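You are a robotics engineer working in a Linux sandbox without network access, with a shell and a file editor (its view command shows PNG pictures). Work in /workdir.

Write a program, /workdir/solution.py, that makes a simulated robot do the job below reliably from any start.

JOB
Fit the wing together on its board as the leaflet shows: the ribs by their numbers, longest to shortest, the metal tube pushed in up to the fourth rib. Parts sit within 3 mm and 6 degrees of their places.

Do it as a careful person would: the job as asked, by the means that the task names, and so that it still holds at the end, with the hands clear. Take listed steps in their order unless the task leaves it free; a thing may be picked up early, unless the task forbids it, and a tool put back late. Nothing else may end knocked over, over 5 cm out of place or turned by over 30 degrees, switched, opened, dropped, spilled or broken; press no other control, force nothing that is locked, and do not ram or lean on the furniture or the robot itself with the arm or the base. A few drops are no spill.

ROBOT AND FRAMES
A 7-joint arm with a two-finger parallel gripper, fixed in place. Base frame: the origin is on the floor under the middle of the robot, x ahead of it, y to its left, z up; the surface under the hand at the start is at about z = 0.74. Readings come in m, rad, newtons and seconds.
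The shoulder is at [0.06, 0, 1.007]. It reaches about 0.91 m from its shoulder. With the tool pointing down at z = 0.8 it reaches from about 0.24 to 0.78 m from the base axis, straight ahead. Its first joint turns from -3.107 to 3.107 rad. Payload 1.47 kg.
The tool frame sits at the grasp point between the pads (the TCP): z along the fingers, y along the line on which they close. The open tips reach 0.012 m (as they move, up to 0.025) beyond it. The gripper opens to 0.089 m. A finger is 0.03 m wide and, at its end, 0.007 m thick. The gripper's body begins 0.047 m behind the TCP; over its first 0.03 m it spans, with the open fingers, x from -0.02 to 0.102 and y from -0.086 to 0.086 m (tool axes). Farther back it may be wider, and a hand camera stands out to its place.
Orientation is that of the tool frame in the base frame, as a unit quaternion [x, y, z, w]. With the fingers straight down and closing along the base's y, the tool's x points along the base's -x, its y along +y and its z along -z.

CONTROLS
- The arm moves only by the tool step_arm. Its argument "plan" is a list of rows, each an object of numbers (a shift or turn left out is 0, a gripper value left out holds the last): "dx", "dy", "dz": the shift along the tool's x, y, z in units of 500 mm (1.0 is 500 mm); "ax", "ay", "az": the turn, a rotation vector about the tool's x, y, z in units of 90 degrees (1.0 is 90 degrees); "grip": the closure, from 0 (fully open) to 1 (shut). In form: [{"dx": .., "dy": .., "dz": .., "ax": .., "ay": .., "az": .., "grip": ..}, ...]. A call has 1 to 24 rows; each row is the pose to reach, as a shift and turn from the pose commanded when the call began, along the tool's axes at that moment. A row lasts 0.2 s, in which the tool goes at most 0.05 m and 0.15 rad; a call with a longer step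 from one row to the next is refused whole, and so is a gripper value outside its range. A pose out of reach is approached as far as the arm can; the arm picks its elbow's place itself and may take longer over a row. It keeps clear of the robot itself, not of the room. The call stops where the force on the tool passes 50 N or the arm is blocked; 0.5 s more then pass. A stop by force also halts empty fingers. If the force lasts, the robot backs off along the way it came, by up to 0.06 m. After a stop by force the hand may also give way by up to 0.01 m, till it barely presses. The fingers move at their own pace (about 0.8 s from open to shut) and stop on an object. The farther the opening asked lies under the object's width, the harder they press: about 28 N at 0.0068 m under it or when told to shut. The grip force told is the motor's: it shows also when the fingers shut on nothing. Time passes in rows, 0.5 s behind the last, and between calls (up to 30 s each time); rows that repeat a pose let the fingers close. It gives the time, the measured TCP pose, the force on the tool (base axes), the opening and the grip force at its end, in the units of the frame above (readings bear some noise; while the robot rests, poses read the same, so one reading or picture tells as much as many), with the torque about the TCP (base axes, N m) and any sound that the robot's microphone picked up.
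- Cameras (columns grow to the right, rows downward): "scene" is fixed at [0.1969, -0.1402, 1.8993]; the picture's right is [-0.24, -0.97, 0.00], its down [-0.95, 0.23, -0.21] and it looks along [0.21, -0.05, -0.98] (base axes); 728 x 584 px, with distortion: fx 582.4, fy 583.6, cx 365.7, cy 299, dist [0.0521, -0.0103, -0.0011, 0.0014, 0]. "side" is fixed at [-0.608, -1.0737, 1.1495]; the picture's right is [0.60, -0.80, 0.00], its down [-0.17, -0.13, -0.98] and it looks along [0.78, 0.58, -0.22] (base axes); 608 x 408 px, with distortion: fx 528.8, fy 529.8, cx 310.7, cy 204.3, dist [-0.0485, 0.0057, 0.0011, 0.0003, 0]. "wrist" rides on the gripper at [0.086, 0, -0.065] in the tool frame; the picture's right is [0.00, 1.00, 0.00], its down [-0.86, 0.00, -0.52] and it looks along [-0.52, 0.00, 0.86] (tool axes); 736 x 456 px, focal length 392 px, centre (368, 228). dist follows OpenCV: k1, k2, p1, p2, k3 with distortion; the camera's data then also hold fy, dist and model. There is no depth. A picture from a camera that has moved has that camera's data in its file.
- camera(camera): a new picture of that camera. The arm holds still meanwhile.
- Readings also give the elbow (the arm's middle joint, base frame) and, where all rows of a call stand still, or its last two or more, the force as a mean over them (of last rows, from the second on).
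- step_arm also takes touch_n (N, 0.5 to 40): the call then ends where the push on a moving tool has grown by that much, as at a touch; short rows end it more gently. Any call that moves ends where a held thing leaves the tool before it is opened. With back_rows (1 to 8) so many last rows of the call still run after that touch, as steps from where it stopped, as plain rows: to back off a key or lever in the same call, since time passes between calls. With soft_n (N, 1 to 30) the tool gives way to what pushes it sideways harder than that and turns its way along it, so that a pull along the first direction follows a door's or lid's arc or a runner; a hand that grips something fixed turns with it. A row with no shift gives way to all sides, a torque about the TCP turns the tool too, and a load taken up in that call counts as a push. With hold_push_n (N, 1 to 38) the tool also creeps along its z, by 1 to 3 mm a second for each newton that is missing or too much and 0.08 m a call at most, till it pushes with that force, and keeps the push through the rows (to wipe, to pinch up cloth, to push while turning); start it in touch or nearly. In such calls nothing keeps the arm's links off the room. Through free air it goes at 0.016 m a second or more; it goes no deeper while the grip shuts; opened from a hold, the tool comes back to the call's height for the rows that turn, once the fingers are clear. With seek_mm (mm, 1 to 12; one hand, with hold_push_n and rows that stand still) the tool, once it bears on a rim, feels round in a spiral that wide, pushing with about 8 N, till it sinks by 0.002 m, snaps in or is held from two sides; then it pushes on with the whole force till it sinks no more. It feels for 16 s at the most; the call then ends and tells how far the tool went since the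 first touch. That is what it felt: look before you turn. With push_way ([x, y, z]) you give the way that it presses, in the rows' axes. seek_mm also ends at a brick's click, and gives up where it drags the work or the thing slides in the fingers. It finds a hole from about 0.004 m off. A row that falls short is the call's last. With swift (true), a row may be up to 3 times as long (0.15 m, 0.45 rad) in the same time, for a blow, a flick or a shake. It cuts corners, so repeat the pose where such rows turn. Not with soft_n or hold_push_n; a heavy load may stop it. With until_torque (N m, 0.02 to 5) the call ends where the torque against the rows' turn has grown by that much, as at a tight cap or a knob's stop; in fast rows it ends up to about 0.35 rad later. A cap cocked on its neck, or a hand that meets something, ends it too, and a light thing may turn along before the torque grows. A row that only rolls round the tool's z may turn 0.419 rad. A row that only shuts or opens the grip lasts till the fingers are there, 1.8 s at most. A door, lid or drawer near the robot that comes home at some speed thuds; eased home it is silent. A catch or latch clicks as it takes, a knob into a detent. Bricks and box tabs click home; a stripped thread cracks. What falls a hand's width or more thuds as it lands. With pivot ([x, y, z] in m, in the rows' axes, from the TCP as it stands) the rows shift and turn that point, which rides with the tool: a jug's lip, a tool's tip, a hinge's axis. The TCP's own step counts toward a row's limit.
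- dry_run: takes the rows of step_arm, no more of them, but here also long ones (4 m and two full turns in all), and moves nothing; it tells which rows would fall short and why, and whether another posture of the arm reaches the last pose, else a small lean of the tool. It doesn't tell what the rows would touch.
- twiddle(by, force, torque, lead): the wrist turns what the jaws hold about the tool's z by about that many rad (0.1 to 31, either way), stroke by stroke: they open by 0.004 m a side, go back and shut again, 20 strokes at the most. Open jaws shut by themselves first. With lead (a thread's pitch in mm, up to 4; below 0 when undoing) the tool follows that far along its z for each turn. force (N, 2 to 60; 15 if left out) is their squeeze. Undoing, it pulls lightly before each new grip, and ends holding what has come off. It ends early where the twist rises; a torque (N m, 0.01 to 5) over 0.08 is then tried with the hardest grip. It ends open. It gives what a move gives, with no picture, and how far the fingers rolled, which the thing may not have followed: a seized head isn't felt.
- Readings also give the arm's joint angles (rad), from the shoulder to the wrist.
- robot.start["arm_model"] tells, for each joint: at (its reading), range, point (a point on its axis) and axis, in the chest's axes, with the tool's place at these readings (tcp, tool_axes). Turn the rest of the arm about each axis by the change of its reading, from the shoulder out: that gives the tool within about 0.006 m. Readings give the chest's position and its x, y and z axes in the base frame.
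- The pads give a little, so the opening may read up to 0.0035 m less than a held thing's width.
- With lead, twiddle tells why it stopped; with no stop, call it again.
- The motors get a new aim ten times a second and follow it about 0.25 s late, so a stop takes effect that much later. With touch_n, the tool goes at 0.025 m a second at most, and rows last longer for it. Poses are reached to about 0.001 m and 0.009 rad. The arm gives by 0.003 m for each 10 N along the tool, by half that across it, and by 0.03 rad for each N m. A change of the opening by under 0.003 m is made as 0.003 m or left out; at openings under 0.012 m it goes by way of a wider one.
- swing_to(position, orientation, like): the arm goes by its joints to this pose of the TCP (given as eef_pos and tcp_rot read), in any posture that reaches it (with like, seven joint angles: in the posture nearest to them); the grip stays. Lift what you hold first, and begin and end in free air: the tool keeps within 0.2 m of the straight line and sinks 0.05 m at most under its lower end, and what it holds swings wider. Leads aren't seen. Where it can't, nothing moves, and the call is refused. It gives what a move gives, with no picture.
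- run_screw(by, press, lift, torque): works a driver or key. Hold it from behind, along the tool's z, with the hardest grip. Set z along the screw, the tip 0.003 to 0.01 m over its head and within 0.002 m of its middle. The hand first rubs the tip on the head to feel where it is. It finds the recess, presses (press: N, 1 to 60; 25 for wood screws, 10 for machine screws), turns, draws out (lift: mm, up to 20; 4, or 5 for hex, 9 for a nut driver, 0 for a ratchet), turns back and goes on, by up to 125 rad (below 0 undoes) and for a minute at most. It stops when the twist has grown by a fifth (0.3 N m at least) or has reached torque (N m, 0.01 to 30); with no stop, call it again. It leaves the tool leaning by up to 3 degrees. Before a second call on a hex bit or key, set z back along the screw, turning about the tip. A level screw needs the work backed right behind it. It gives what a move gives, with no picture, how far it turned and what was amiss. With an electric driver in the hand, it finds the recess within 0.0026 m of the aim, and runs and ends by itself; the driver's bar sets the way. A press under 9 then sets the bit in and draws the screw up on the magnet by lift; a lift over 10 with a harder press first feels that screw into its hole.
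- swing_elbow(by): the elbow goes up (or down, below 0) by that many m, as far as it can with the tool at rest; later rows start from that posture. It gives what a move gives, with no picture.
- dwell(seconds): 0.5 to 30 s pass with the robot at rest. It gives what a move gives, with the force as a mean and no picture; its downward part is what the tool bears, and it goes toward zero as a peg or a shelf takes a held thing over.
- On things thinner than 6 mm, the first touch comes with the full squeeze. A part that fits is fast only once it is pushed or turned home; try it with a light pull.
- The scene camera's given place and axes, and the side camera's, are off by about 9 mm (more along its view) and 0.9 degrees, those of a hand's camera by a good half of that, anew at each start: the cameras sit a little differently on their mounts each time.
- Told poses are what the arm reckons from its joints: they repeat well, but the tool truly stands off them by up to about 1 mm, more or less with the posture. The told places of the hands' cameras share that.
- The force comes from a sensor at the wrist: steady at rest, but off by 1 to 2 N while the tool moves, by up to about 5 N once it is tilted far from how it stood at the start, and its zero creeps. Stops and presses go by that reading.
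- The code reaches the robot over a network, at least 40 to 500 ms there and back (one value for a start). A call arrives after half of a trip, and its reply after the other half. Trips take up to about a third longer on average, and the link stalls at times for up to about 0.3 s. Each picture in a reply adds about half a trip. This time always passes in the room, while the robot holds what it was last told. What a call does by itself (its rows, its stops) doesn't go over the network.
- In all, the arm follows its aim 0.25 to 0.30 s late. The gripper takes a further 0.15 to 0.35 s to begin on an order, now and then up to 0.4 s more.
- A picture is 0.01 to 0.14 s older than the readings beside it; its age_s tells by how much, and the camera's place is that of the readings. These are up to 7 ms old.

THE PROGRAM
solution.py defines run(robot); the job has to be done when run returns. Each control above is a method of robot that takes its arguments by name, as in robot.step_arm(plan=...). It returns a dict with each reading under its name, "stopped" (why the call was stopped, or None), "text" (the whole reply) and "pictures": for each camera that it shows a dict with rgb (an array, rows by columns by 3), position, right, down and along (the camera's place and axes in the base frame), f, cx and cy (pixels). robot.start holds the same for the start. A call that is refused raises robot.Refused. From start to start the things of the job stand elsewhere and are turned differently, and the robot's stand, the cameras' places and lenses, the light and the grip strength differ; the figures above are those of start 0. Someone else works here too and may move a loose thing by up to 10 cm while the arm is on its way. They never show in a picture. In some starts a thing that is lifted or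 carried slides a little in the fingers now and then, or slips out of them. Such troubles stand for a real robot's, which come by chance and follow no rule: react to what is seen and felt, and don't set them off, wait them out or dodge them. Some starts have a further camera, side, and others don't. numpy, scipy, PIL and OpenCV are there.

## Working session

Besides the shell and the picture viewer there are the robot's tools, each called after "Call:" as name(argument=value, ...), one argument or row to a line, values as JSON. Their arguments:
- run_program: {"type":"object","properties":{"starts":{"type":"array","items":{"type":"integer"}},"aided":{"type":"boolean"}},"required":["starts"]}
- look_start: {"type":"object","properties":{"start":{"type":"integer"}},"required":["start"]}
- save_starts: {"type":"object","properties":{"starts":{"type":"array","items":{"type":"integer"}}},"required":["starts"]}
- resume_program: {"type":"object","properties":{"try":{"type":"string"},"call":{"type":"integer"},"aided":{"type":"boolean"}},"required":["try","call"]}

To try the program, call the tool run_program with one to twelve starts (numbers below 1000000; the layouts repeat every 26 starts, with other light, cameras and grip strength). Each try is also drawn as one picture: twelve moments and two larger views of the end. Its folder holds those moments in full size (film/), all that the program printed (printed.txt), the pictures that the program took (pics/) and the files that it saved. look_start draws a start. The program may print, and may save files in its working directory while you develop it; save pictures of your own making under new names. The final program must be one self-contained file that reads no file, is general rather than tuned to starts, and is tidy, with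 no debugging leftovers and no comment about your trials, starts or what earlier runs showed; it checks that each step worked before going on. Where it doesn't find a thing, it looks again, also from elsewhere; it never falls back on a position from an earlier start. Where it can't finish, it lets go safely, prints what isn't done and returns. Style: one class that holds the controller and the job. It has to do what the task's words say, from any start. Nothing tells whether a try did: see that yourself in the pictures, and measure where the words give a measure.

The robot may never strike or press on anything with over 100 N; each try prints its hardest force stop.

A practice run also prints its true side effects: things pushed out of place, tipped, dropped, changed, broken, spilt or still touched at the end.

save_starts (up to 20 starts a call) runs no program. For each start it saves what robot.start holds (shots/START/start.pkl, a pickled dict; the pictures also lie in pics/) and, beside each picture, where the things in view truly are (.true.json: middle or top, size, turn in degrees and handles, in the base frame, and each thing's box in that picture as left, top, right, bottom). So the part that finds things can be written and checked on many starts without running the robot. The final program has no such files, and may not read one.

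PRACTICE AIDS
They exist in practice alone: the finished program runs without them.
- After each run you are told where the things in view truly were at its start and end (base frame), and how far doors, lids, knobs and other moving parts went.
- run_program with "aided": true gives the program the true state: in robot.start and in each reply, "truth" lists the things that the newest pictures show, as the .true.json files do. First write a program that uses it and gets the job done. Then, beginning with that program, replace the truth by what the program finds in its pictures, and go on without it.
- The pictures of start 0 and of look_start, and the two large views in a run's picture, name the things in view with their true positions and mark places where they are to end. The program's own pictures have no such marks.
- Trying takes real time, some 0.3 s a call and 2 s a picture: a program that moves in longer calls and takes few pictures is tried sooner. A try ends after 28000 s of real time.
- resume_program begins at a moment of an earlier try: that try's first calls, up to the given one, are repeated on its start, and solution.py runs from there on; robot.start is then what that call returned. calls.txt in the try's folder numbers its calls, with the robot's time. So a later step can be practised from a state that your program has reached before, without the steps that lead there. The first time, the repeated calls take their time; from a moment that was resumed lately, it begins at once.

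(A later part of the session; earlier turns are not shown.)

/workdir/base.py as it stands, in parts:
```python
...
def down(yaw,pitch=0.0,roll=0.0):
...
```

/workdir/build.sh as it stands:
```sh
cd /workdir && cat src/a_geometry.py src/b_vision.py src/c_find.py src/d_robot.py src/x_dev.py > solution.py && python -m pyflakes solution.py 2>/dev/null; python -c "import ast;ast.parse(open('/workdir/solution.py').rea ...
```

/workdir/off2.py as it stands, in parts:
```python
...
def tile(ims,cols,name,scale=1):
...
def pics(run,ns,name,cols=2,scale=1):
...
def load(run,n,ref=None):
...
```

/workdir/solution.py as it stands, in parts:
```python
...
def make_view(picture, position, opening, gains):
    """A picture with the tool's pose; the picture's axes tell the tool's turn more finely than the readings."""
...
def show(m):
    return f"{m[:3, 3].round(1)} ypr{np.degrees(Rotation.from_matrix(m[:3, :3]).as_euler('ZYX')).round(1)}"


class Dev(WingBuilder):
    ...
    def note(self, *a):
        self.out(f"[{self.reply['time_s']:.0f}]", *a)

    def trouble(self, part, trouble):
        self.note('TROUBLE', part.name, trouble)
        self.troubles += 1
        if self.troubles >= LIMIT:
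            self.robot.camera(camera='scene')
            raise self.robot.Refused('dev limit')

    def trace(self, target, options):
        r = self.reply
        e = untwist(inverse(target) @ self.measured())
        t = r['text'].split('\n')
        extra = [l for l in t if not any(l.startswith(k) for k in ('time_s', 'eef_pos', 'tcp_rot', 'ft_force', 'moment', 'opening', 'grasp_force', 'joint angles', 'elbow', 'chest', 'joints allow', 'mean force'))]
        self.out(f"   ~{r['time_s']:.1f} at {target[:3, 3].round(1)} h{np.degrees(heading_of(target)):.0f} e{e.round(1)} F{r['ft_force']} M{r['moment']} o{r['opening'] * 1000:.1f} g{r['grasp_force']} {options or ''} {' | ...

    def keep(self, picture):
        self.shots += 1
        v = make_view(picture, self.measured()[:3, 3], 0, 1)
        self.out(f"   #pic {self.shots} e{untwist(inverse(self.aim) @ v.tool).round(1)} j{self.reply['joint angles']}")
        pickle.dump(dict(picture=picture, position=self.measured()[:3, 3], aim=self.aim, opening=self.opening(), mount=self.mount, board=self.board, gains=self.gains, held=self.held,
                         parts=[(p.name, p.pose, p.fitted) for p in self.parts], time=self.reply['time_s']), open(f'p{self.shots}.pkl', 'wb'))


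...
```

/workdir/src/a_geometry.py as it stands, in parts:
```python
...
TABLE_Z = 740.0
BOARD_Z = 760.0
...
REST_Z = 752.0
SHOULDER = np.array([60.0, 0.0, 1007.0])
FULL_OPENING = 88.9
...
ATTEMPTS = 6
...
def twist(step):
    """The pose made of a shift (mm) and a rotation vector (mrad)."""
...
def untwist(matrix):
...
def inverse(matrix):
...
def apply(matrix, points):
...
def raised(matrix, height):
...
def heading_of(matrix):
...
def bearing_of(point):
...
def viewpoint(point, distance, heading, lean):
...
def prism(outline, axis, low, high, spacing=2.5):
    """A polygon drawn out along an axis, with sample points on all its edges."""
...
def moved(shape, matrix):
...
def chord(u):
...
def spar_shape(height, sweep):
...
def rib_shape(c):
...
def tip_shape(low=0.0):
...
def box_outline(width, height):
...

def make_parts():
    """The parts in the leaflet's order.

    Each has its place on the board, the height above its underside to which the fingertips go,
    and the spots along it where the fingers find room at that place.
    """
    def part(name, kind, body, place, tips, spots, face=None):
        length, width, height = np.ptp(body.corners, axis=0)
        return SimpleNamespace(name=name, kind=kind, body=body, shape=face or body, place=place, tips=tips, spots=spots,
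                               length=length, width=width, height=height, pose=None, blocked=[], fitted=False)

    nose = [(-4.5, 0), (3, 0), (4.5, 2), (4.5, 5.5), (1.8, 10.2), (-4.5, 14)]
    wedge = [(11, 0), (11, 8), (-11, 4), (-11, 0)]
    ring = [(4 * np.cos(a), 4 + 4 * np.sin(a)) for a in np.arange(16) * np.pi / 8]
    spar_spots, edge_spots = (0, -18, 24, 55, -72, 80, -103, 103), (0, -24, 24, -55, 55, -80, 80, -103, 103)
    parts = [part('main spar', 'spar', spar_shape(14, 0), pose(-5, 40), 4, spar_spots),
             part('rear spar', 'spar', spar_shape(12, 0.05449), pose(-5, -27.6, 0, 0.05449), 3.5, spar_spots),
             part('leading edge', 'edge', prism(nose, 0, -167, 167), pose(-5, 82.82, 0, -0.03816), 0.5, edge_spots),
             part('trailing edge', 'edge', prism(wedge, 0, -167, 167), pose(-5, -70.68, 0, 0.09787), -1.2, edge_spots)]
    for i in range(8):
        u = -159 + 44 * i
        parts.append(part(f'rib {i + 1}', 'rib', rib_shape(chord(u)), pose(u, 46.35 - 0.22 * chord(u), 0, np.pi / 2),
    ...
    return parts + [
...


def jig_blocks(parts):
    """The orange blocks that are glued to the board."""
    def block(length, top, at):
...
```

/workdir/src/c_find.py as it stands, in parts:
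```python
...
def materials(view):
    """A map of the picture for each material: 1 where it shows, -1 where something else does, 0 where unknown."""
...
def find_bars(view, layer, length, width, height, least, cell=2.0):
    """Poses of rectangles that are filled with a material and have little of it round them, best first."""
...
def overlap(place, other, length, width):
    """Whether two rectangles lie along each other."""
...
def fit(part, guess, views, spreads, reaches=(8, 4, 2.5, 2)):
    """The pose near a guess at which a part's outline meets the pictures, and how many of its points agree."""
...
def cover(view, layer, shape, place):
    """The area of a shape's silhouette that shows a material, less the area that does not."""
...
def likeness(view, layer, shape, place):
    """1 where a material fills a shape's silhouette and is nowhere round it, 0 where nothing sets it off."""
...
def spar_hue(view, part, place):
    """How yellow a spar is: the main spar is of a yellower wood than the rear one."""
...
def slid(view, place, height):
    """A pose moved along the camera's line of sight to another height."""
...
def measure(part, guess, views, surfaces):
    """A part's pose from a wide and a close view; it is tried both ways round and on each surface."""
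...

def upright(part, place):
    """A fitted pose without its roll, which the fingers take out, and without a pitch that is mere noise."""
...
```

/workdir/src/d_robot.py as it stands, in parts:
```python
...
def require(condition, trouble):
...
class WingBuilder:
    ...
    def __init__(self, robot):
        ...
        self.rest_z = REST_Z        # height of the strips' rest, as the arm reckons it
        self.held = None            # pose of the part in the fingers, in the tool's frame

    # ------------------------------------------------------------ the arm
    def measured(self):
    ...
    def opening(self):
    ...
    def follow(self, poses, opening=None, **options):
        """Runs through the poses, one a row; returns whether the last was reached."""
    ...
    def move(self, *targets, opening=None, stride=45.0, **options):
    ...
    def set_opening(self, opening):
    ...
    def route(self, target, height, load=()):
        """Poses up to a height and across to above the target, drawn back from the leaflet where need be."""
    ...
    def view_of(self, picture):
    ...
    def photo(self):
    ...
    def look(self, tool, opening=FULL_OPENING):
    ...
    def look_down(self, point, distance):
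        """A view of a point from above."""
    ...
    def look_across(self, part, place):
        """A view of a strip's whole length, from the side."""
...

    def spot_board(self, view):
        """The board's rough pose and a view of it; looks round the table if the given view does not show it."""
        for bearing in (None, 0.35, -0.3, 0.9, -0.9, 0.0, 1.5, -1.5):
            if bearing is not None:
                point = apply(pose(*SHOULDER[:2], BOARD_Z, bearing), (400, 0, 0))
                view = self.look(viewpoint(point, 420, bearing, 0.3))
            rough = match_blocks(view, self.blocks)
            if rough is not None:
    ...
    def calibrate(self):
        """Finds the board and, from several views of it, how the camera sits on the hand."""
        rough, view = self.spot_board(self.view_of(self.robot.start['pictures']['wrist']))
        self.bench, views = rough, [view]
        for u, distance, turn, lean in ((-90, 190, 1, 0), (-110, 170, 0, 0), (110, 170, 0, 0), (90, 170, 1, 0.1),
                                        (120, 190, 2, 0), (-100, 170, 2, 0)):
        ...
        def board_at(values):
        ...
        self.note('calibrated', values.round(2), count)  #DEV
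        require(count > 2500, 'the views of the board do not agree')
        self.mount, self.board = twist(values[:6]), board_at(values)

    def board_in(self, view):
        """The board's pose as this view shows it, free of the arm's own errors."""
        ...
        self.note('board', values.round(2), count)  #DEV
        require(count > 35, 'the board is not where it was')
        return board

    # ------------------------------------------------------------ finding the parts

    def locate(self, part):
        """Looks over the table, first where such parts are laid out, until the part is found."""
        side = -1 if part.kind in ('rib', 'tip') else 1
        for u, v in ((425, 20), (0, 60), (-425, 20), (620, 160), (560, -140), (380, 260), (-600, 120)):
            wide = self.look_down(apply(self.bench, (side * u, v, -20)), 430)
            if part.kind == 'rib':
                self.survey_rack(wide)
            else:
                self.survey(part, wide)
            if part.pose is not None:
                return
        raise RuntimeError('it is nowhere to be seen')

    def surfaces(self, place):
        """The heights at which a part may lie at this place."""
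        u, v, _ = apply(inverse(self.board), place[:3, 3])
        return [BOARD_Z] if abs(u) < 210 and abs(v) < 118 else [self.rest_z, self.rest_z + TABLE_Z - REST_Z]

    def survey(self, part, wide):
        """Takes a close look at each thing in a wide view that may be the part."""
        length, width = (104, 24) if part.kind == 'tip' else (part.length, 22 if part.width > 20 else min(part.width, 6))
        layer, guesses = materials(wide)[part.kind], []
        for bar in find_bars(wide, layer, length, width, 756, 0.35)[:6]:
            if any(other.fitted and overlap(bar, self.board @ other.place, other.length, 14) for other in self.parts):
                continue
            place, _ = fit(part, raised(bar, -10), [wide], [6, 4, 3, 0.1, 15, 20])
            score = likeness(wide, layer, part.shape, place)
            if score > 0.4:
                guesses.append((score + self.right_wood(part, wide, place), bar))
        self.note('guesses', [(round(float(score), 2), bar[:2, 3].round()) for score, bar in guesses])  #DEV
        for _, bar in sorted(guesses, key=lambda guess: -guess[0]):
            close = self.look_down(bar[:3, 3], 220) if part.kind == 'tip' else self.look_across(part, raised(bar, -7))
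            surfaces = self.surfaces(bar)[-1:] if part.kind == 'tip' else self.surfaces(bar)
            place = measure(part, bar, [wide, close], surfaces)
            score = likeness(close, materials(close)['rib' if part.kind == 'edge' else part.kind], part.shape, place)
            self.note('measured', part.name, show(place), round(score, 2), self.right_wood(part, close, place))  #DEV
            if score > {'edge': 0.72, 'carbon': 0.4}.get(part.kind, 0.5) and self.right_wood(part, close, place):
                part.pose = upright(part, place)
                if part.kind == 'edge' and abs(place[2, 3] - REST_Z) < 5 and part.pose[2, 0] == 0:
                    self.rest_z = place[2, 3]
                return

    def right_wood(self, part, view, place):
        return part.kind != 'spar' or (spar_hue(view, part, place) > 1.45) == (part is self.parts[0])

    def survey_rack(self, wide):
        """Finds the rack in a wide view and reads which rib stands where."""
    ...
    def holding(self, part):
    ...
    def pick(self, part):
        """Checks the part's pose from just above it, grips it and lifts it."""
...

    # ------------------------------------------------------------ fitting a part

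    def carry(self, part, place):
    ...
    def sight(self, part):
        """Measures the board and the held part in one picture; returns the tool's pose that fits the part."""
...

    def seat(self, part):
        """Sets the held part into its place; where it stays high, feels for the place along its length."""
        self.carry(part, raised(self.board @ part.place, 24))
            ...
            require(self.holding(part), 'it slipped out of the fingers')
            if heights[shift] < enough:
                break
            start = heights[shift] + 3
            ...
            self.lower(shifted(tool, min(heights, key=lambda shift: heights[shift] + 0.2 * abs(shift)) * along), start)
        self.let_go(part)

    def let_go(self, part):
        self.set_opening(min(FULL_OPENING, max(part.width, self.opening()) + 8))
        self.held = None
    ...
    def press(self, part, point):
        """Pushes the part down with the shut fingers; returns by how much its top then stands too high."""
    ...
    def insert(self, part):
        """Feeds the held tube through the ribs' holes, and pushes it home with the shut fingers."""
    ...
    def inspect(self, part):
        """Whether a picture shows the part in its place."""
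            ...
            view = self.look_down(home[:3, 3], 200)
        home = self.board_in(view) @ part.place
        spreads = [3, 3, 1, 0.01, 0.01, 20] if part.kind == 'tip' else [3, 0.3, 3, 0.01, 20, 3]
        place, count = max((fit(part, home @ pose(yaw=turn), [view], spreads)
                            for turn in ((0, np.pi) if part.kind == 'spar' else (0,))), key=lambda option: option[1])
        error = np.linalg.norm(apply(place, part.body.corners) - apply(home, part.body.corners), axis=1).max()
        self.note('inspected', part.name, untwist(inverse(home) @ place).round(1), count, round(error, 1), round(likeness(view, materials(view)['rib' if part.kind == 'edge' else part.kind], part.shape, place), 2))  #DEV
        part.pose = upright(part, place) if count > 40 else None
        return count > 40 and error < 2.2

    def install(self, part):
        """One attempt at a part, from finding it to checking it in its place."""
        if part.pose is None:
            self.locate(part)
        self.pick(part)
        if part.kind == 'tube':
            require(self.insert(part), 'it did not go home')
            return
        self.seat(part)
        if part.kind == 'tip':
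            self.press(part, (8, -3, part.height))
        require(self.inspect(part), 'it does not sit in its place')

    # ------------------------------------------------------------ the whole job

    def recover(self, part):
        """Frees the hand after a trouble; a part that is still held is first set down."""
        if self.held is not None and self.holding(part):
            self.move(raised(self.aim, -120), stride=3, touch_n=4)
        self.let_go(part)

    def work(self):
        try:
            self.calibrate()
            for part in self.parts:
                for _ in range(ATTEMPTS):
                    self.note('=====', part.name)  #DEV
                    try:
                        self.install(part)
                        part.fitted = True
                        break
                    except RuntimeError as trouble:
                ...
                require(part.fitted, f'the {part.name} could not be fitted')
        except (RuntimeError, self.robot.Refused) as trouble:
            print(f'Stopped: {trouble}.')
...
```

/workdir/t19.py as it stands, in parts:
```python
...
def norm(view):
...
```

```bash
cd /workdir && cat > t21.py <<'E'
from off2 import *
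from PIL import Image
ims=[]
fs=sorted(glob.glob('runs/006_start25/pics/*.png'))
print([(f[-13:],round(np.array(Image.open(f)).mean(),1)) for f in fs][-8:])
for f in ['runs/006_start25/pics/000_scene.png','runs/006_start25/pics/000_wrist.png',fs[-2],fs[-1],'shots/40/pics/000_scene.png','shots/40/pics/000_wrist.png']:
    a=np.array(Image.open(f).convert('RGB')).astype(np.float32); a=cv2.GaussianBlur(a,(0,0),1.5)
    lo,hi=np.percentile(a,[0.5,99.5]); ims.append(cv2.resize(np.clip((a-lo)/(hi-lo)*255,0,255).astype(np.uint8),(490,320)))
tile(ims,3,'a')
E
python t21.py; head -c 600 runs/006_start25/printed.txt; python -c "
import pickle;d=pickle.load(open('/workdir/shots/25/start.pkl','rb'));print(d['text'][:1500]);print(d.keys())"
```

```text
[('004_wrist.png', np.float64(5.3)), ('005_scene.png', np.float64(6.2)), ('008_wrist.png', np.float64(6.5)), ('009_scene.png', np.float64(6.2)), ('012_wrist.png', np.float64(5.9)), ('013_scene.png', np.float64(6.2)), ('017_wrist.png', np.float64(4.5)), ('018_scene.png', np.float64(6.2))]
0 [np.float64(4.898935092486651), np.float64(6.162766100908224)] 2.8
1 [np.float64(5.292825729405035), np.float64(6.164410218776657)] 13.6
2 [np.float64(6.481584112001017), np.float64(6.164246355813137)] 32.3
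3 [np.float64(5.869235475464023), np.float64(6.171337937176978)] 59.1
time_s: 63.2
eef_pos: [0.2997, 0.2001, 0.9998]
tcp_rot: [1.0, 0.0, 0.002, 0.002]
ft_force: [-0.1, 0.0, 0.4]
moment: [-0.01, 0.0, 0.01]
opening: 0.0889
grasp_force: 0.2
joint angles: [0.452, -0.579, 0.202, 2.461, 0.112, 1.253, 0.586]
elbow: [-0.05, -0.0421, 1.2803]
chest position: [-0.0001, -0.0001, 1.0069]
chest axes: [time_s: 0.0
eef_pos: [0.3864, 0.0419, 1.0668]
tcp_rot: [0.0, 1.0, 0.0, 0.0]
ft_force: [0.0, 0.0, 0.0]
moment: [0.0, 0.0, 0.0]
opening: 0.0889
grasp_force: 0.1
joint angles: [1.403, -0.915, -0.796, 2.182, -0.607, 1.674, -2.367]
elbow: [0.0621, -0.2131, 1.2151]
chest position: [-0.0001, -0.0001, 1.0069]
chest axes: [[1.0, 0.0002, 0.0], [-0.0002, 1.0, 0.0], [0.0, 0.0, 1.0]]
dict_keys(['stopped', 'text', 'time_s', 'eef_pos', 'tcp_rot', 'ft_force', 'moment', 'opening', 'grasp_force', 'joint angles', 'elbow', 'chest position', 'chest axes', 'pictures', 'arm_model'])
```

View /workdir/v/a.png

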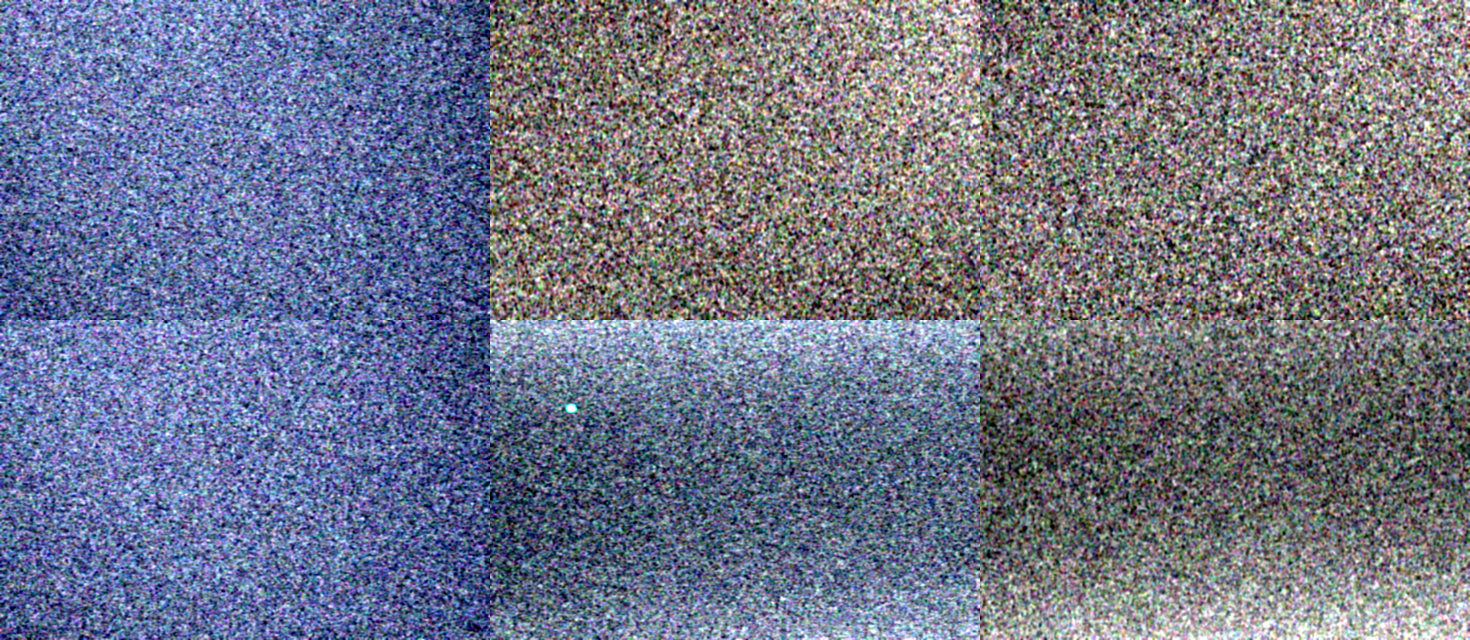

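```bash
cd /workdir && cp -r src src_v1 && python - <<'E'
import pickle
d=pickle.load(open('shots/5/start.pkl','rb'))
for j in d['arm_model']['joints'] if 'joints' in d['arm_model'] else d['arm_model']: print(j)
def sub(f,a,b):
    s=open(f).read(); assert s.count(a)==1,(f,a,s.count(a)); open(f,'w').write(s.replace(a,b))
A='src/a_geometry.py'
s=open(A).read()
i=s.index('def make_parts():'); j=s.index('def jig_blocks')
s=s[:i]+'''def make_part(name, kind, body, place, tips, spots, rolls=(), face=None):
    """A part with its place on the board.

    tips is the height above its underside to which the fingertips go, and spots are the points along it
    where the fingers find room at that place.  For each of the rolls by which it can fall over, it gets
    a posture, which is handled like a part of its own.
    """
    length, width, height = np.ptp(body.corners, axis=0)
    part = SimpleNamespace(name=name, kind=kind, body=body, shape=face or body, place=place, tips=tips, spots=spots,
                           length=length, width=width, height=height, roll=0.0, fallen=[],
                           pose=None, last_seen=None, blocked=[], fitted=False)
    balance = 0.05 * length if kind == 'rib' else 0.0
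    for roll in np.radians(rolls):
        _, y, z = apply(pose(roll=roll), body.corners).T
        lying = moved(body, pose(0, -(y.min() + y.max()) / 2, -z.min(), roll=roll))
        part.fallen.append(make_part(name, kind, lying, place, -1, balance + length * np.array([0, 0.25, -0.25])))
        part.fallen[-1].roll = roll
    return part


def make_parts():
    """The parts in the leaflet's order."""
    nose = prism([(-4.5, 0), (3, 0), (4.5, 2), (4.5, 5.5), (1.8, 10.2), (-4.5, 14)], 0, -167, 167)
    wedge = prism([(11, 0), (11, 8), (-11, 4), (-11, 0)], 0, -167, 167)
    tube = prism([(4 * np.cos(a), 4 + 4 * np.sin(a)) for a in np.arange(16) * np.pi / 8], 0, -85, 85)
    spar_spots, edge_spots = (0, -18, 24, 55, -72, 80, -103, 103), (0, -24, 24, -55, 55, -80, 80, -103, 103)
    ribs = [make_part(f'rib {i + 1}', 'rib', rib_shape(chord(u)), pose(u, 46.35 - 0.22 * chord(u), 0, np.pi / 2),
                      7, (max(0, 10 - 3 * i), -6), (90, -90)) for i, u in enumerate(range(-159, 150, 44))]
    return [
        make_part('main spar', 'spar', spar_shape(14, 0), pose(-5, 40), 4, spar_spots, (90, -90)),
        make_part('rear spar', 'spar', spar_shape(12, 0.05449), pose(-5, -27.6, 0, 0.05449), 3.5, spar_spots, (90, -90)),
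        make_part('leading edge', 'edge', nose, pose(-5, 82.82, 0, -0.03816), 0.5, edge_spots, (90, -120)),
        make_part('trailing edge', 'edge', wedge, pose(-5, -70.68, 0, 0.09787), -1.2, edge_spots),
        *ribs,
        make_part('carbon spar', 'carbon', prism(box_outline(6, 9), 0, -160, 160), pose(-5, 60, 12.5, 0, 0.021),
                  2, (0, -44, 44, -88, 88), (90,)),
        make_part('tip block', 'tip', tip_shape(), pose(166.7, 13.9, 0, np.pi / 2), 11, (0,), face=tip_shape(15.99)),
        make_part('tube', 'tube', tube, pose(-114, 13, 8), -1, (-28, -12))]


'''+s[j:]
open(A,'w').write(s)

C='src/c_find.py'
sub(C,'''def upright(part, place):''','''def measure_freely(postures, guess, views, surfaces):
    """The posture and pose of a part that may have fallen over or lie aslant, from two close views."""
    options = []
    for posture, surface, turn in product(postures, surfaces, (0, np.pi)):
        place = raised(slid(views[0], guess, surface + posture.height / 2), -posture.height / 2) @ pose(yaw=turn)
        place, count = fit(posture, place, views, [4, 3, 4, 5, 40, 20], (14, 14, 8, 4, 2.5, 2))
        options.append((count, posture, place))
    return max(options, key=lambda option: option[0])[1:]


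def upright(part, place):''')

D='src/d_robot.py'
sub(D,"""        self.held = None            # pose of the part in the fingers, in the tool's frame
""","""        self.held = None            # pose of the part in the fingers, in the tool's frame
""")
sub(D,'''    def spot_board(self, view):
        """The board's rough pose and a view of it; looks round the table if the given view does not show it."""
        for bearing in (None, 0.35, -0.3, 0.9, -0.9, 0.0, 1.5, -1.5):
            if bearing is not None:
                point = apply(pose(*SHOULDER[:2], BOARD_Z, bearing), (400, 0, 0))
                view = self.look(viewpoint(point, 420, bearing, 0.3))
''','''    def spot_board(self):
        """The board's rough pose and a view of it; looks round the table if it is not in sight."""
        view = self.photo()
        for bearing in (None, 0.35, -0.3, 0.9, -0.9, 0.0, 1.5, -1.5):
            if bearing is not None:
                point = apply(pose(*SHOULDER[:2], BOARD_Z, bearing), (400, 0, 0))
                view = self.look(viewpoint(point, 420, bearing, 0.3))
''')
sub(D,"""        rough, view = self.spot_board(self.view_of(self.robot.start['pictures']['wrist']))
        self.bench, views = rough, [view]
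""","""        rough, view = self.spot_board()
        if self.bench is None:
            self.bench = rough
        views = [view]
""")
sub(D,"""        require(count > 2500, 'the views of the board do not agree')
        self.mount, self.board = twist(values[:6]), board_at(values)
""","""        require(count > (1000 if self.parts[0].fitted else 2500), 'the views of the board do not agree')
        self.mount, self.board = self.mount @ twist(values[:6]), board_at(values)
""")
sub(D,"""        require(count > 35, 'the board is not where it was')
        return board
""","""        if count < (8 if self.parts[-3].fitted else 30):
            self.board = None
            raise RuntimeError('the board is not where it was')
        return board
""")
s=open(D).read()
i=s.index('    def locate(self, part):'); j=s.index('    def right_wood')
s=s[:i]+'''    def locate(self, part):
        """Looks over the table until the part is found; returns the posture in which it lies."""
        side = -1 if part.kind in ('rib', 'tip') else 1
        points = [apply(self.bench, (side * u, v, -20))
                  for u, v in ((425, 20), (0, 60), (-425, 20), (620, 160), (560, -140), (380, 260), (-600, 120))]
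        if part.last_seen is not None:
            points.insert(0, np.r_[part.last_seen, TABLE_Z])
        for point in points:
            wide = self.look_down(point, 430)
            if part.kind == 'rib':
                self.survey_rack(wide)
            found = part if part.pose is not None else self.survey(part, wide)
            if found:
                return found
        raise RuntimeError('it is nowhere to be seen')

    def surfaces(self, place):
        """The heights at which a part may lie at this place."""
        u, v, _ = apply(inverse(self.board), place[:3, 3])
        return [BOARD_Z] if abs(u) < 210 and abs(v) < 118 else [self.rest_z, self.rest_z + TABLE_Z - REST_Z]

    def guess(self, part, postures, wide):
        """Rough poses of the things in a wide view that may be the part, the likeliest first."""
        length, width = (104, 24) if part.kind == 'tip' else (part.length, 22 if part.width > 20 else min(part.width, 6))
        layer, guesses = materials(wide)[part.kind], []
        bars = [bar for bar in find_bars(wide, layer, length, width, 756, 0.35) if not any(
            other.fitted and overlap(bar, self.board @ other.place, other.length, 14) for other in self.parts)]
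        for bar in bars[:8]:
            scores = []
            for posture in postures:
                place, _ = fit(posture, raised(bar, -3 - posture.height / 2), [wide], [6, 4, 3, 0.1, 15, 20])
                score = likeness(wide, layer, posture.shape, place)
                scores.append(score + (score > 0.4 and self.right_wood(posture, wide, place)))
            if max(scores) > 0.4:
                guesses.append((max(scores), bar))
        self.note('guesses', [(round(float(score), 2), bar[:2, 3].round()) for score, bar in guesses])  #DEV
        return [bar for _, bar in sorted(guesses, key=lambda guess: -guess[0])]

    def survey(self, part, wide):
        """Takes a close look at each thing that may be the part; returns the posture found, or None."""
        disturbed = part.last_seen is not None
        postures = [part, *part.fallen] if disturbed else [part]
        for bar in self.guess(part, postures, wide):
            close = self.look_down(bar[:3, 3], 220) if part.kind == 'tip' else self.look_across(part, raised(bar, -7))
            surfaces = self.surfaces(bar)
            if disturbed:
                above = self.look_down(bar[:3, 3], 250)
                found, place = measure_freely(postures, bar, [above, close], surfaces + [surfaces[0] + 14])
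            else:
                found, place = part, measure(part, bar, [wide, close], surfaces[-1:] if part.kind == 'tip' else surfaces)
            score = likeness(close, materials(close)['rib' if part.kind == 'edge' else part.kind], found.shape, place)
            self.note('measured', part.name, round(np.degrees(found.roll)), show(place), round(score, 2), self.right_wood(found, close, place))  #DEV
            if score > {'edge': 0.72, 'carbon': 0.4}.get(part.kind, 0.5) and self.right_wood(found, close, place):
                found.pose = upright(found, place)
                if part.kind == 'edge' and not disturbed and abs(place[2, 3] - REST_Z) < 5 and found.pose[2, 0] == 0:
                    self.rest_z = place[2, 3]
                return found
        return None

'''+s[j:]
s=s.replace("(spar_hue(view, part, place) > 1.45) == (part is self.parts[0])","(spar_hue(view, part, place) > 1.45) == (part.name == 'main spar')")
s=s.replace('''    # ------------------------------------------------------------ fitting a part
''','''    def stand_up(self, fallen, part):
        """Points the hand upward and lets a fallen part tip over onto the lower pad; returns the posture then held."""
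        if abs(inverse(self.held)[0, 3] - fallen.spots[0]) > 12:
            return fallen
        side, bearing = np.sign(fallen.roll), bearing_of(self.board[:3, 3])
        start = pose(*SHOULDER[:2], 880, bearing) @ pose(280, yaw=side * np.pi / 2)
        self.carry(fallen, start)
        tilt = np.pi / 2 + np.arctan2(fallen.height, fallen.width) + 0.25
        arc = [start @ pose(z=272, roll=-side * angle) @ pose(z=-272) @ inverse(self.held)
               for angle in np.linspace(0, tilt, 21)]
        require(self.follow(arc[1:]), 'it could not be stood up')
        self.photo()  #DEV
        self.set_opening(np.hypot(fallen.width, fallen.height) + 3)
        self.reply = self.robot.dwell(seconds=0.5)
        self.photo()  #DEV
        self.set_opening(0)
        self.photo()  #DEV
        self.follow(arc[-2::-1])
        if not self.holding(part):
            return fallen
        self.held = self.held @ pose(z=fallen.height)
        return part

    # ------------------------------------------------------------ fitting a part
''')
s=s.replace('''    def seat(self, part):
        """Sets the held part into its place; where it stays high, feels for the place along its length."""''','''    def seat(self, part, feel):
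        """Sets the held part into its place; with feel, tries along its length where it stays high."""''')
s=s.replace("            if heights[shift] < enough:\n","            if heights[shift] < enough or not feel:\n")
s=s.replace('''    def let_go(self, part):
        self.set_opening(min(FULL_OPENING, max(part.width, self.opening()) + 8))''','''    def let_go(self):
        self.set_opening(np.clip(self.opening() + 8, 12, FULL_OPENING))''').replace("self.let_go(part)","self.let_go()")
i=s.index("        home = self.board_in(view) @ part.place\n        spreads"); j=s.index("        except (RuntimeError, self.robot.Refused)")
s=s[:i]+'''        home = self.board_in(view) @ part.place
        layer = materials(view)['rib' if part.kind == 'edge' else part.kind]
        if part.kind == 'tip':
            guesses, spreads = [home], [3, 3, 1, 0.01, 0.01, 20]
        elif part.kind == 'carbon':
            slides = [home @ pose(x) for x in range(-96, 97, 4)]
            guesses, spreads = [max(slides, key=lambda at: cover(view, layer, part.shape, at))], [3, 0.3, 3, 0.01, 20, 3]
        else:
            guesses, spreads = [home, home @ pose(yaw=np.pi)][:1 + (part.kind == 'spar')], [0.05, 0.3, 3, 0.01, 20, 3]
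        place, count = max((fit(part, guess, [view], spreads) for guess in guesses), key=lambda option: option[1])
        error = np.linalg.norm(apply(place, part.body.corners) - apply(home, part.body.corners), axis=1).max()
        self.note('inspected', part.name, untwist(inverse(home) @ place).round(1), count, round(error, 1), round(likeness(view, layer, part.shape, place), 2))  #DEV
        return count > 40 and error < 2.2

    def install(self, part):
        """One attempt at a part, from finding it to checking it in its place."""
        found = self.locate(part) if part.pose is None else part
        self.pick(found)
        if part.kind == 'tube':
            require(self.insert(part), 'it did not go home')
            return
        held = part if found is part else self.stand_up(found, part)
        self.seat(held, feel=found is part)
        require(held is part, 'it still lies on its side')
        if part.kind == 'tip':
            self.press(part, (8, -3, part.height))
        require(self.inspect(part), 'it does not sit in its place')

    # ------------------------------------------------------------ the whole job

    def free_hand(self):
        """Lets go after a trouble; a part that is still held is first set down."""
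        if self.held is not None and self.reply['grasp_force'] > 10 and self.opening() > 2:
            self.move(raised(self.aim, TABLE_Z + 20 - self.aim[2, 3]), stride=3, touch_n=4)
        self.let_go()

    def work(self):
        try:
            for part in self.parts:
                for _ in range(ATTEMPTS):
                    self.note('=====', part.name)  #DEV
                    try:
                        if self.board is None:
                            self.calibrate()
                        self.install(part)
                        part.fitted = True
                        break
                    except RuntimeError as trouble:
                        print(f'{part.name}: {trouble}')
                        self.trouble(part, trouble)  #DEV
                        part.last_seen = self.aim[:2, 3]
                        self.free_hand()
                require(part.fitted, f'the {part.name} could not be fitted')
'''+s[j:]
open(D,'w').write(s)
E
cat > src/x_dev.py <<'E'


import pickle, time, traceback, zlib, base64
np.set_printoptions(suppress=True, linewidth=220, precision=2)


def show(m):
    return f"{m[:3, 3].round(1)} ypr{np.degrees(Rotation.from_matrix(m[:3, :3]).as_euler('ZYX')).round(1)}"


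class Dev(WingBuilder):
    shots = 0
    troubles = 0
    log = None
    drops = {}

    def out(self, *a):
        if self.log is None:
            self.log = open('log.txt', 'w')
        print(*a, file=self.log, flush=True)

    def note(self, *a):
        self.out(f"[{self.reply['time_s']:.0f}]", *a)

    def trouble(self, part, trouble):
        self.note('TROUBLE', part.name, trouble)
        self.troubles += 1
        if self.troubles >= LIMIT:
            self.robot.camera(camera='scene')
            raise self.robot.Refused('dev limit')

    def trace(self, target, options):
        r = self.reply
        e = untwist(inverse(target) @ self.measured())
        t = r['text'].split('\n')
        extra = [l for l in t if not any(l.startswith(k) for k in ('time_s', 'eef_pos', 'tcp_rot', 'ft_force', 'moment', 'opening', 'grasp_force', 'joint angles', 'elbow', 'chest', 'joints allow', 'mean force'))]
        self.out(f"   ~{r['time_s']:.1f} at {target[:3, 3].round(1)} h{np.degrees(heading_of(target)):.0f} e{e.round(1)} F{r['ft_force']} M{r['moment']} o{r['opening'] * 1000:.1f} g{r['grasp_force']} {options or ''} {' | '.join(extra)[:260]}")

    def keep(self, picture):
        self.shots += 1
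        v = make_view(picture, self.measured()[:3, 3], 0, 1)
        self.out(f"   #pic {self.shots} e{untwist(inverse(self.aim) @ v.tool).round(1)} j{self.reply['joint angles']}")
        pickle.dump(dict(picture=picture, position=self.measured()[:3, 3], aim=self.aim, opening=self.opening(), mount=self.mount, board=self.board, gains=self.gains, held=self.held,
                         parts=[(p.name, p.pose, p.fitted) for p in self.parts], time=self.reply['time_s'], rest_z=self.rest_z), open(f'p{self.shots}.pkl', 'wb'))

    def carry(self, part, place):
        if part.name in self.drops:
            share = self.drops.pop(part.name)
            tool = place @ inverse(self.held)
            poses = self.route(tool, (835 if part.length > 300 else 805) + tool[2, 3] - place[2, 3])
            n = max(1, int(len(poses) * share))
            self.follow(poses[:n])
            self.follow([self.aim] + poses[n:n + 1], part.width + 14)
            self.set_opening(0)
            self.note('DROPPED', part.name, share)
            raise RuntimeError('dropped on purpose')
        super().carry(part, place)


LIMIT = 5
STATE = None
DROPS = None


def run(robot):
    try:
        d = Dev(robot)
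        if STATE:
            s = pickle.loads(base64.b64decode(STATE))
            d.mount, d.board, d.bench, d.gains, d.rest_z = s['mount'], s['board'], s['board'], s['gains'], s.get('rest_z', REST_Z)
            todo = []
            for p, (_, at, fitted) in zip(d.parts, s['parts']):
                p.fitted = fitted
                if not fitted:
                    todo.append(p)
                    p.pose = at if len(todo) > 1 else None
            todo[0].last_seen = d.aim[:2, 3]
            install = d.install
            def some(part):
                if part.fitted:
                    return
                if part not in todo[:s['count']]:
                    raise robot.Refused('enough')
                install(part)
            d.install = some
        if DROPS:
            rng = np.random.default_rng(zlib.crc32(repr(robot.start['eef_pos']).encode()))
            d.drops = {name: round(float(rng.uniform(0.05, 0.95)), 2) for name in DROPS(rng)}
            print('drops', d.drops)
        d.work()
    except Exception:
        traceback.print_exc()
E
sed -i 's/if part not in todo\[:s\[.count.\]\]:/if part.name not in [p.name for p in todo[:s["count"]]]:/' src/x_dev.py
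cat > mkresume.py <<'E'
import sys,pickle,base64,os
os.system('sh /workdir/build.sh')
r=pickle.load(open(f'/workdir/runs/{sys.argv[1]}/p{sys.argv[2]}.pkl','rb')); r.pop('picture'); r['count']=int(sys.argv[3])
open('/workdir/solution.py','a').write(f"\nSTATE = {base64.b64encode(pickle.dumps(r))!r}\n")
E
python mkresume.py 012_start5 10 2
```

```text
at
range
point
axis
slides
tcp
tool_axes
```

Call:
resume_program(
  try="012_start5",
  call=57,
)

```text
start 5: the program ran to its end; ended at 870 s after 447 calls; force stops 0; side effects: none; picture: runs/014_start5/film.png
truly, at the start (base frame, m): main spar middle [0.686, 0.154, 0.759], turned 48.0 degrees; rear spar middle [0.759, 0.173, 0.758], turned 48.0 degrees; leading edge middle [0.756, 0.09, 0.759], turned 48.0 degrees; trailing edge middle [0.786, 0.063, 0.756], turned 48.0 degrees; carbon spar middle [0.732, 0.111, 0.756], turned 48.0 degrees; joiner tube middle [0.816, 0.036, 0.756], turned 48.0 degrees; plywood rib middle [0.224, 0.66, 0.757], turned -63.0 degrees; plywood rib middle [0.259, 0.59, 0.757], turned -63.0 degrees; plywood rib middle [0.2, 0.707, 0.756], turned -63.0 degrees; plywood rib middle [0.282, 0.544, 0.756], turned -63.0 degrees; plywood rib middle [0.235, 0.637, 0.756], turned -63.0 degrees; plywood rib middle [0.212, 0.683, 0.755], turned -63.0 degrees; plywood rib middle [0.27, 0.567, 0.755], turned -63.0 degrees; plywood rib middle [0.247, 0.614, 0.754], turned -63.0 degrees; wing tip block middle [0.199, 0.39, 0.748], turned -136.0 degrees; rib rack middle [0.241, 0.625, 0.745], turned -63.0 degrees
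truly, at the end (base frame, m): main spar middle [0.503, 0.368, 0.769], turned -45.0 degrees; rear spar middle [0.76, 0.172, 0.758], turned 48.0 degrees; leading edge middle [0.757, 0.089, 0.759], turned 49.0 degrees; trailing edge middle [0.787, 0.063, 0.756], turned 49.0 degrees; carbon spar middle [0.734, 0.11, 0.756], turned 49.0 degrees; joiner tube middle [0.818, 0.036, 0.756], turned 49.0 degrees; plywood rib middle [0.224, 0.66, 0.757], turned -63.0 degrees; plywood rib middle [0.259, 0.59, 0.757], turned -63.0 degrees; plywood rib middle [0.2, 0.707, 0.756], turned -63.0 degrees; plywood rib middle [0.282, 0.544, 0.756], turned -63.0 degrees; plywood rib middle [0.235, 0.637, 0.756], turned -63.0 degrees; plywood rib middle [0.212, 0.683, 0.755], turned -63.0 degrees; plywood rib middle [0.27, 0.567, 0.755], turned -63.0 degrees; plywood rib middle [0.247, 0.614, 0.754], turned -63.0 degrees; wing tip block middle [0.199, 0.39, 0.748], turned -136.0 degrees; rib rack middle [0.241, 0.625, 0.745], turned -63.0 degrees
main spar: the fingers did not get round it
main spar: it is nowhere to be seen
main spar: the fingers did not get round it
main spar: it still lies on its side
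main spar: it is nowhere to be seen
Stopped: dev limit.
Not done: main spar, rear spar, leading edge, trailing edge, rib 1, rib 2, rib 3, rib 4, rib 5, rib 6, rib 7, rib 8, carbon spar, tip block, tube
```

```bash
cd /workdir && python lg.py 014_start5 0 900 | cut -c1-200 | head -90
```

```text
[83] ===== main spar p0
[88] guesses [(0.84, ([757., 169.]))] p1
[106] measured main spar 0 [759.1 172.3 750.7] ypr[47.9 -0.1 -0.4] 0.85 False p3
[113] guesses [(0.75, ([760., 176.]))] p4
[132] measured main spar 0 [759.1 172.3 750.8] ypr[47.9 -0.1 -0.3] 0.83 False p6
[141] guesses [(0.87, ([759., 172.])), (1.51, ([664., 181.]))] p7
[158] measured main spar 90 [667.4 175.1 740.1] ypr[44.5 -0. -0. ] 0.57 True p9
[158] grip 0.0 [0. 0. 24.] ypr[0. 0. 180.] [667.4 175.1 764.1] ypr[44.5 0. 180. ] p9
[166] hover [-0. 0.2 0. -0. 0. -0.2] 198 0.07 p10
[171] TROUBLE main spar the fingers did not get round it p10
[174] ===== main spar p10
[180] guesses [(1.47, ([757., 171.]))] p11
[199] measured main spar 0 [759.6 172.1 750.6] ypr[48. -0.1 -0.3] 0.83 False p13
[206] guesses [(0.68, ([763., 175.])), (0.41, ([749., 182.]))] p14
[228] measured main spar 0 [759.5 172.1 750.8] ypr[48. -0.1 -0.4] 0.82 False p16
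[247] measured main spar -90 [746.8 181. 741. ] ypr[-41.9 -0.2 0. ] 0.19 True p18
[258] guesses [(0.87, ([758., 172.]))] p19
[276] measured main spar 0 [759.7 172. 750.4] ypr[48. -0.1 -0.3] 0.82 False p21
[287] guesses [] p22
[298] guesses [] p23
[305] guesses [] p24
[312] guesses [(0.8, ([765., 176.])), (0.49, ([792., 142.]))] p25
[333] measured main spar 0 [759.7 172.2 750.6] ypr[48. -0.1 -0.4] 0.84 False p27
[348] measured main spar 0 [784.1 141.8 755.9] ypr[138.2 -0.3 0. ] 0.16 True p29
[358] guesses [] p30
[358] TROUBLE main spar it is nowhere to be seen p30
[361] ===== main spar p30
[365] guesses [] p31
[375] guesses [(0.7, ([759., 174.])), (0.4, ([750., 182.]))] p32
[394] measured main spar 0 [759.5 172.2 751.1] ypr[48. -0.1 -0.3] 0.84 False p34
[414] measured main spar -90 [747. 180.6 741.1] ypr[-41.8 -0.1 0. ] 0.19 True p36
[423] guesses [(0.86, ([760., 174.])), (1.49, ([665., 180.]))] p37
[440] measured main spar 90 [667.3 175.1 740.1] ypr[44.6 -0.1 -0.1] 0.55 True p39
[440] grip 0.56 [-83.5 0. 24. ] ypr[0. 0. 180.] [607.8 116.5 764. ] ypr[44.6 0. 180. ] p39
[447] hover [0. -0.2 -0. 0. -0. -0.8] 141 0.03 p40
[451] TROUBLE main spar the fingers did not get round it p40
[453] ===== main spar p40
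[460] guesses [(1.47, ([759., 170.])), (1.45, ([737., 234.])), (0.49, ([830., 106.]))] p41
[479] measured main spar 0 [760.7 172.4 751.1] ypr[48. -0.1 -0.3] 0.83 False p43
[499] measured main spar 90 [736.7 231.3 739.5] ypr[-128.4 0.3 0. ] 0.3 True p45
[517] measured main spar 0 [830. 101.1 740.2] ypr[-41.8 0. -0. ] 0.17 True p47
[523] guesses [(0.71, ([761., 174.])), (0.41, ([751., 183.]))] p48
[543] measured main spar 0 [760.7 172.3 751.1] ypr[48. -0.2 -0.3] 0.84 False p50
[563] measured main spar -90 [748. 181. 740.9] ypr[-41.9 -0.1 0. ] 0.19 True p52
[572] guesses [(0.87, ([760., 173.])), (1.5, ([664., 180.]))] p53
[589] measured main spar 90 [667.3 175.2 739.9] ypr[44.5 -0.1 -0. ] 0.55 True p55
[589] grip 1.24 [79.3 0. 26.1] ypr[0. -9.7 180. ] [723.8 230.8 766.1] ypr[44.5 -9.7 180. ] p55
[596] hover [0. 0.2 -0. -0. -0. -0.1] 166 0.12 p56
[609] board [0.15 0.08 -0.2 0.17 0.14 -0.65] 361 p57
[609] in hand [-0. -0.27 0. -0. -0. 3.29] 76 p57
[613] lowered [1.2 -0.2 -6.9 3.5 -0.5 2.3] p57
[616] TROUBLE main spar it still lies on its side p57
[619] ===== main spar p57
[625] guesses [(0.85, ([756., 168.])), (1.47, ([779., 69.])), (0.57, ([510., 373.])), (0.52, ([832., 105.])), (0.53, ([750., 14.]))] p58
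[644] measured main spar 0 [780.4 67.7 752.1] ypr[48.6 -0. -0. ] 0.24 True p60
[666] measured main spar 0 [759.8 171.5 750.8] ypr[48.4 -0.1 -0.3] 0.82 False p62
[681] measured main spar 90 [502.1 368.5 767. ] ypr[-45.1 0. 0. ] -0.1 True p64
[701] measured main spar 0 [744.4 10.4 741. ] ypr[138.7 0. 0. ] 0.22 True p66
[718] measured main spar -90 [840.5 98.4 749.1] ypr[-41.1 0.4 0. ] 0.2 True p68
[724] guesses [(0.74, ([759., 170.])), (0.42, ([747., 180.]))] p69
[744] measured main spar 0 [759.7 171.5 750.6] ypr[48.4 -0.1 -0.4] 0.84 False p71
[763] measured main spar 90 [743.1 184.1 749.2] ypr[-41.6 -0.1 -0. ] 0.17 True p73
[772] guesses [(0.87, ([757., 168.])), (0.64, ([511., 371.]))] p74
[789] measured main spar 0 [759.7 171.3 750.7] ypr[48.4 -0.1 -0.4] 0.83 False p76
[805] measured main spar 90 [502.1 368.5 767. ] ypr[-45.1 0. 0. ] -0.11 True p78
[813] guesses [] p79
[822] guesses [] p80
[828] guesses [] p81
[836] guesses [(0.77, ([765., 177.]))] p82
[857] measured main spar 0 [759.6 171.4 750.7] ypr[48.4 -0.1 -0.4] 0.82 False p84
[868] guesses [] p85
[868] TROUBLE main spar it is nowhere to be seen p85
```

```bash
cd /workdir && python lg.py 014_start5 165 172 v | cut -c1-200; python lg.py 014_start5 446 452 v | cut -c1-200;  python lg.py 014_start5 596 604 v | cut -c1-200; cat > t17.py <<'E'
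from off2 import *
pics('014_start5',[10,1,57,64],'a',2)
E
python t17.py
```

```text
 ~165.2 at [665. 172.8 816.1] h45 e[-0.2 -0.3 0.3 -3.7 -1.5 0.3] F[-0.2, 0.0, -0.2] o23.5 g0.1
[166] hover [-0. 0.2 0. -0. 0. -0.2] 198 0.07 p10
 ~168.3 at [667.3 175.3 792.1] h45 e[0.1 -0.2 -0.9 -3.7 -1.5 0.1] F[-0.3, 0.0, -0.4] o23.5 g0.1
 ~170.6 at [667.3 175.3 764.1] h45 e[0.8 0.3 -6.1 -4.5 0.3 0.1] F[0.2, 0.4, 1.0] o23.2 g0.1 {5} STOP 7: touch's line, as far along as the tool got
[171] TROUBLE main spar the fingers did not get round it p10
 ~171.9 at [667.3 175.3 770.2] h45 e[0.4 0.5 0.3 -4.5 0.3 0.1] F[0.0, 0.0, 0.0] o31.3 g0.0
 ~446.2 at [605.4 114.1 816.1] h45 e[0.2 0.7 -0.3 -1.8 -0.8 1. ] F[-0.4, 0.2, 0.0] o23.5 g0.1
[447] hover [0. -0.2 -0. 0. -0. -0.8] 141 0.03 p40
 ~448.7 at [607.9 116.4 792. ] h45 e[0.3 0.1 -0.3 -1.1 -2.6 0.1] F[-0.4, 0.3, -0.3] o23.5 g0.0
 ~450.6 at [607.9 116.4 764. ] h45 e[0.7 -0. -13.3 -1.8 -0.8 0.1] F[-0.7, 0.5, 0.5] o23.5 g0.0 {5} STOP 6: touch's line, as far along as the tool got
[451] TROUBLE main spar the fingers did not get round it p40
 ~451.9 at [607.9 116.4 777.3] h45 e[0.7 -0. 0. -1.8 -0.8 0.1] F[-0.1, 0.3, -0.6] o31.6 g0.2
[596] hover [0. 0.2 -0. -0. -0. -0.1] 166 0.12 p56
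 ~598.3 at [723.7 230.9 794.1] h45 e[0.9 0.6 -0.4 -5.4 1. 3.2] F[0.0, 0.2, 0.0] o23.5 g0.0
 ~601.2 at [723.7 230.9 766.1] h45 e[0.7 0.2 -1.5 -6.1 2.8 3.1] F[1.0, 0.7, 2.4] o23.2 g0.2 {5}
 ~602.5 at [723.7 230.9 766.1] h45 e[0.2 -0.2 -1.3 -1.1 -3.9 1.7] F[-0.4, 0.7, 3.4] o13.9 g28.3
 ~603.9 at [723.7 230.9 796.1] h45 e[-0.1 -0.1 0.1 -1.3 -3.8 3.5] F[-0.3, 0.3, -0.3] o13.9 g28.3
```

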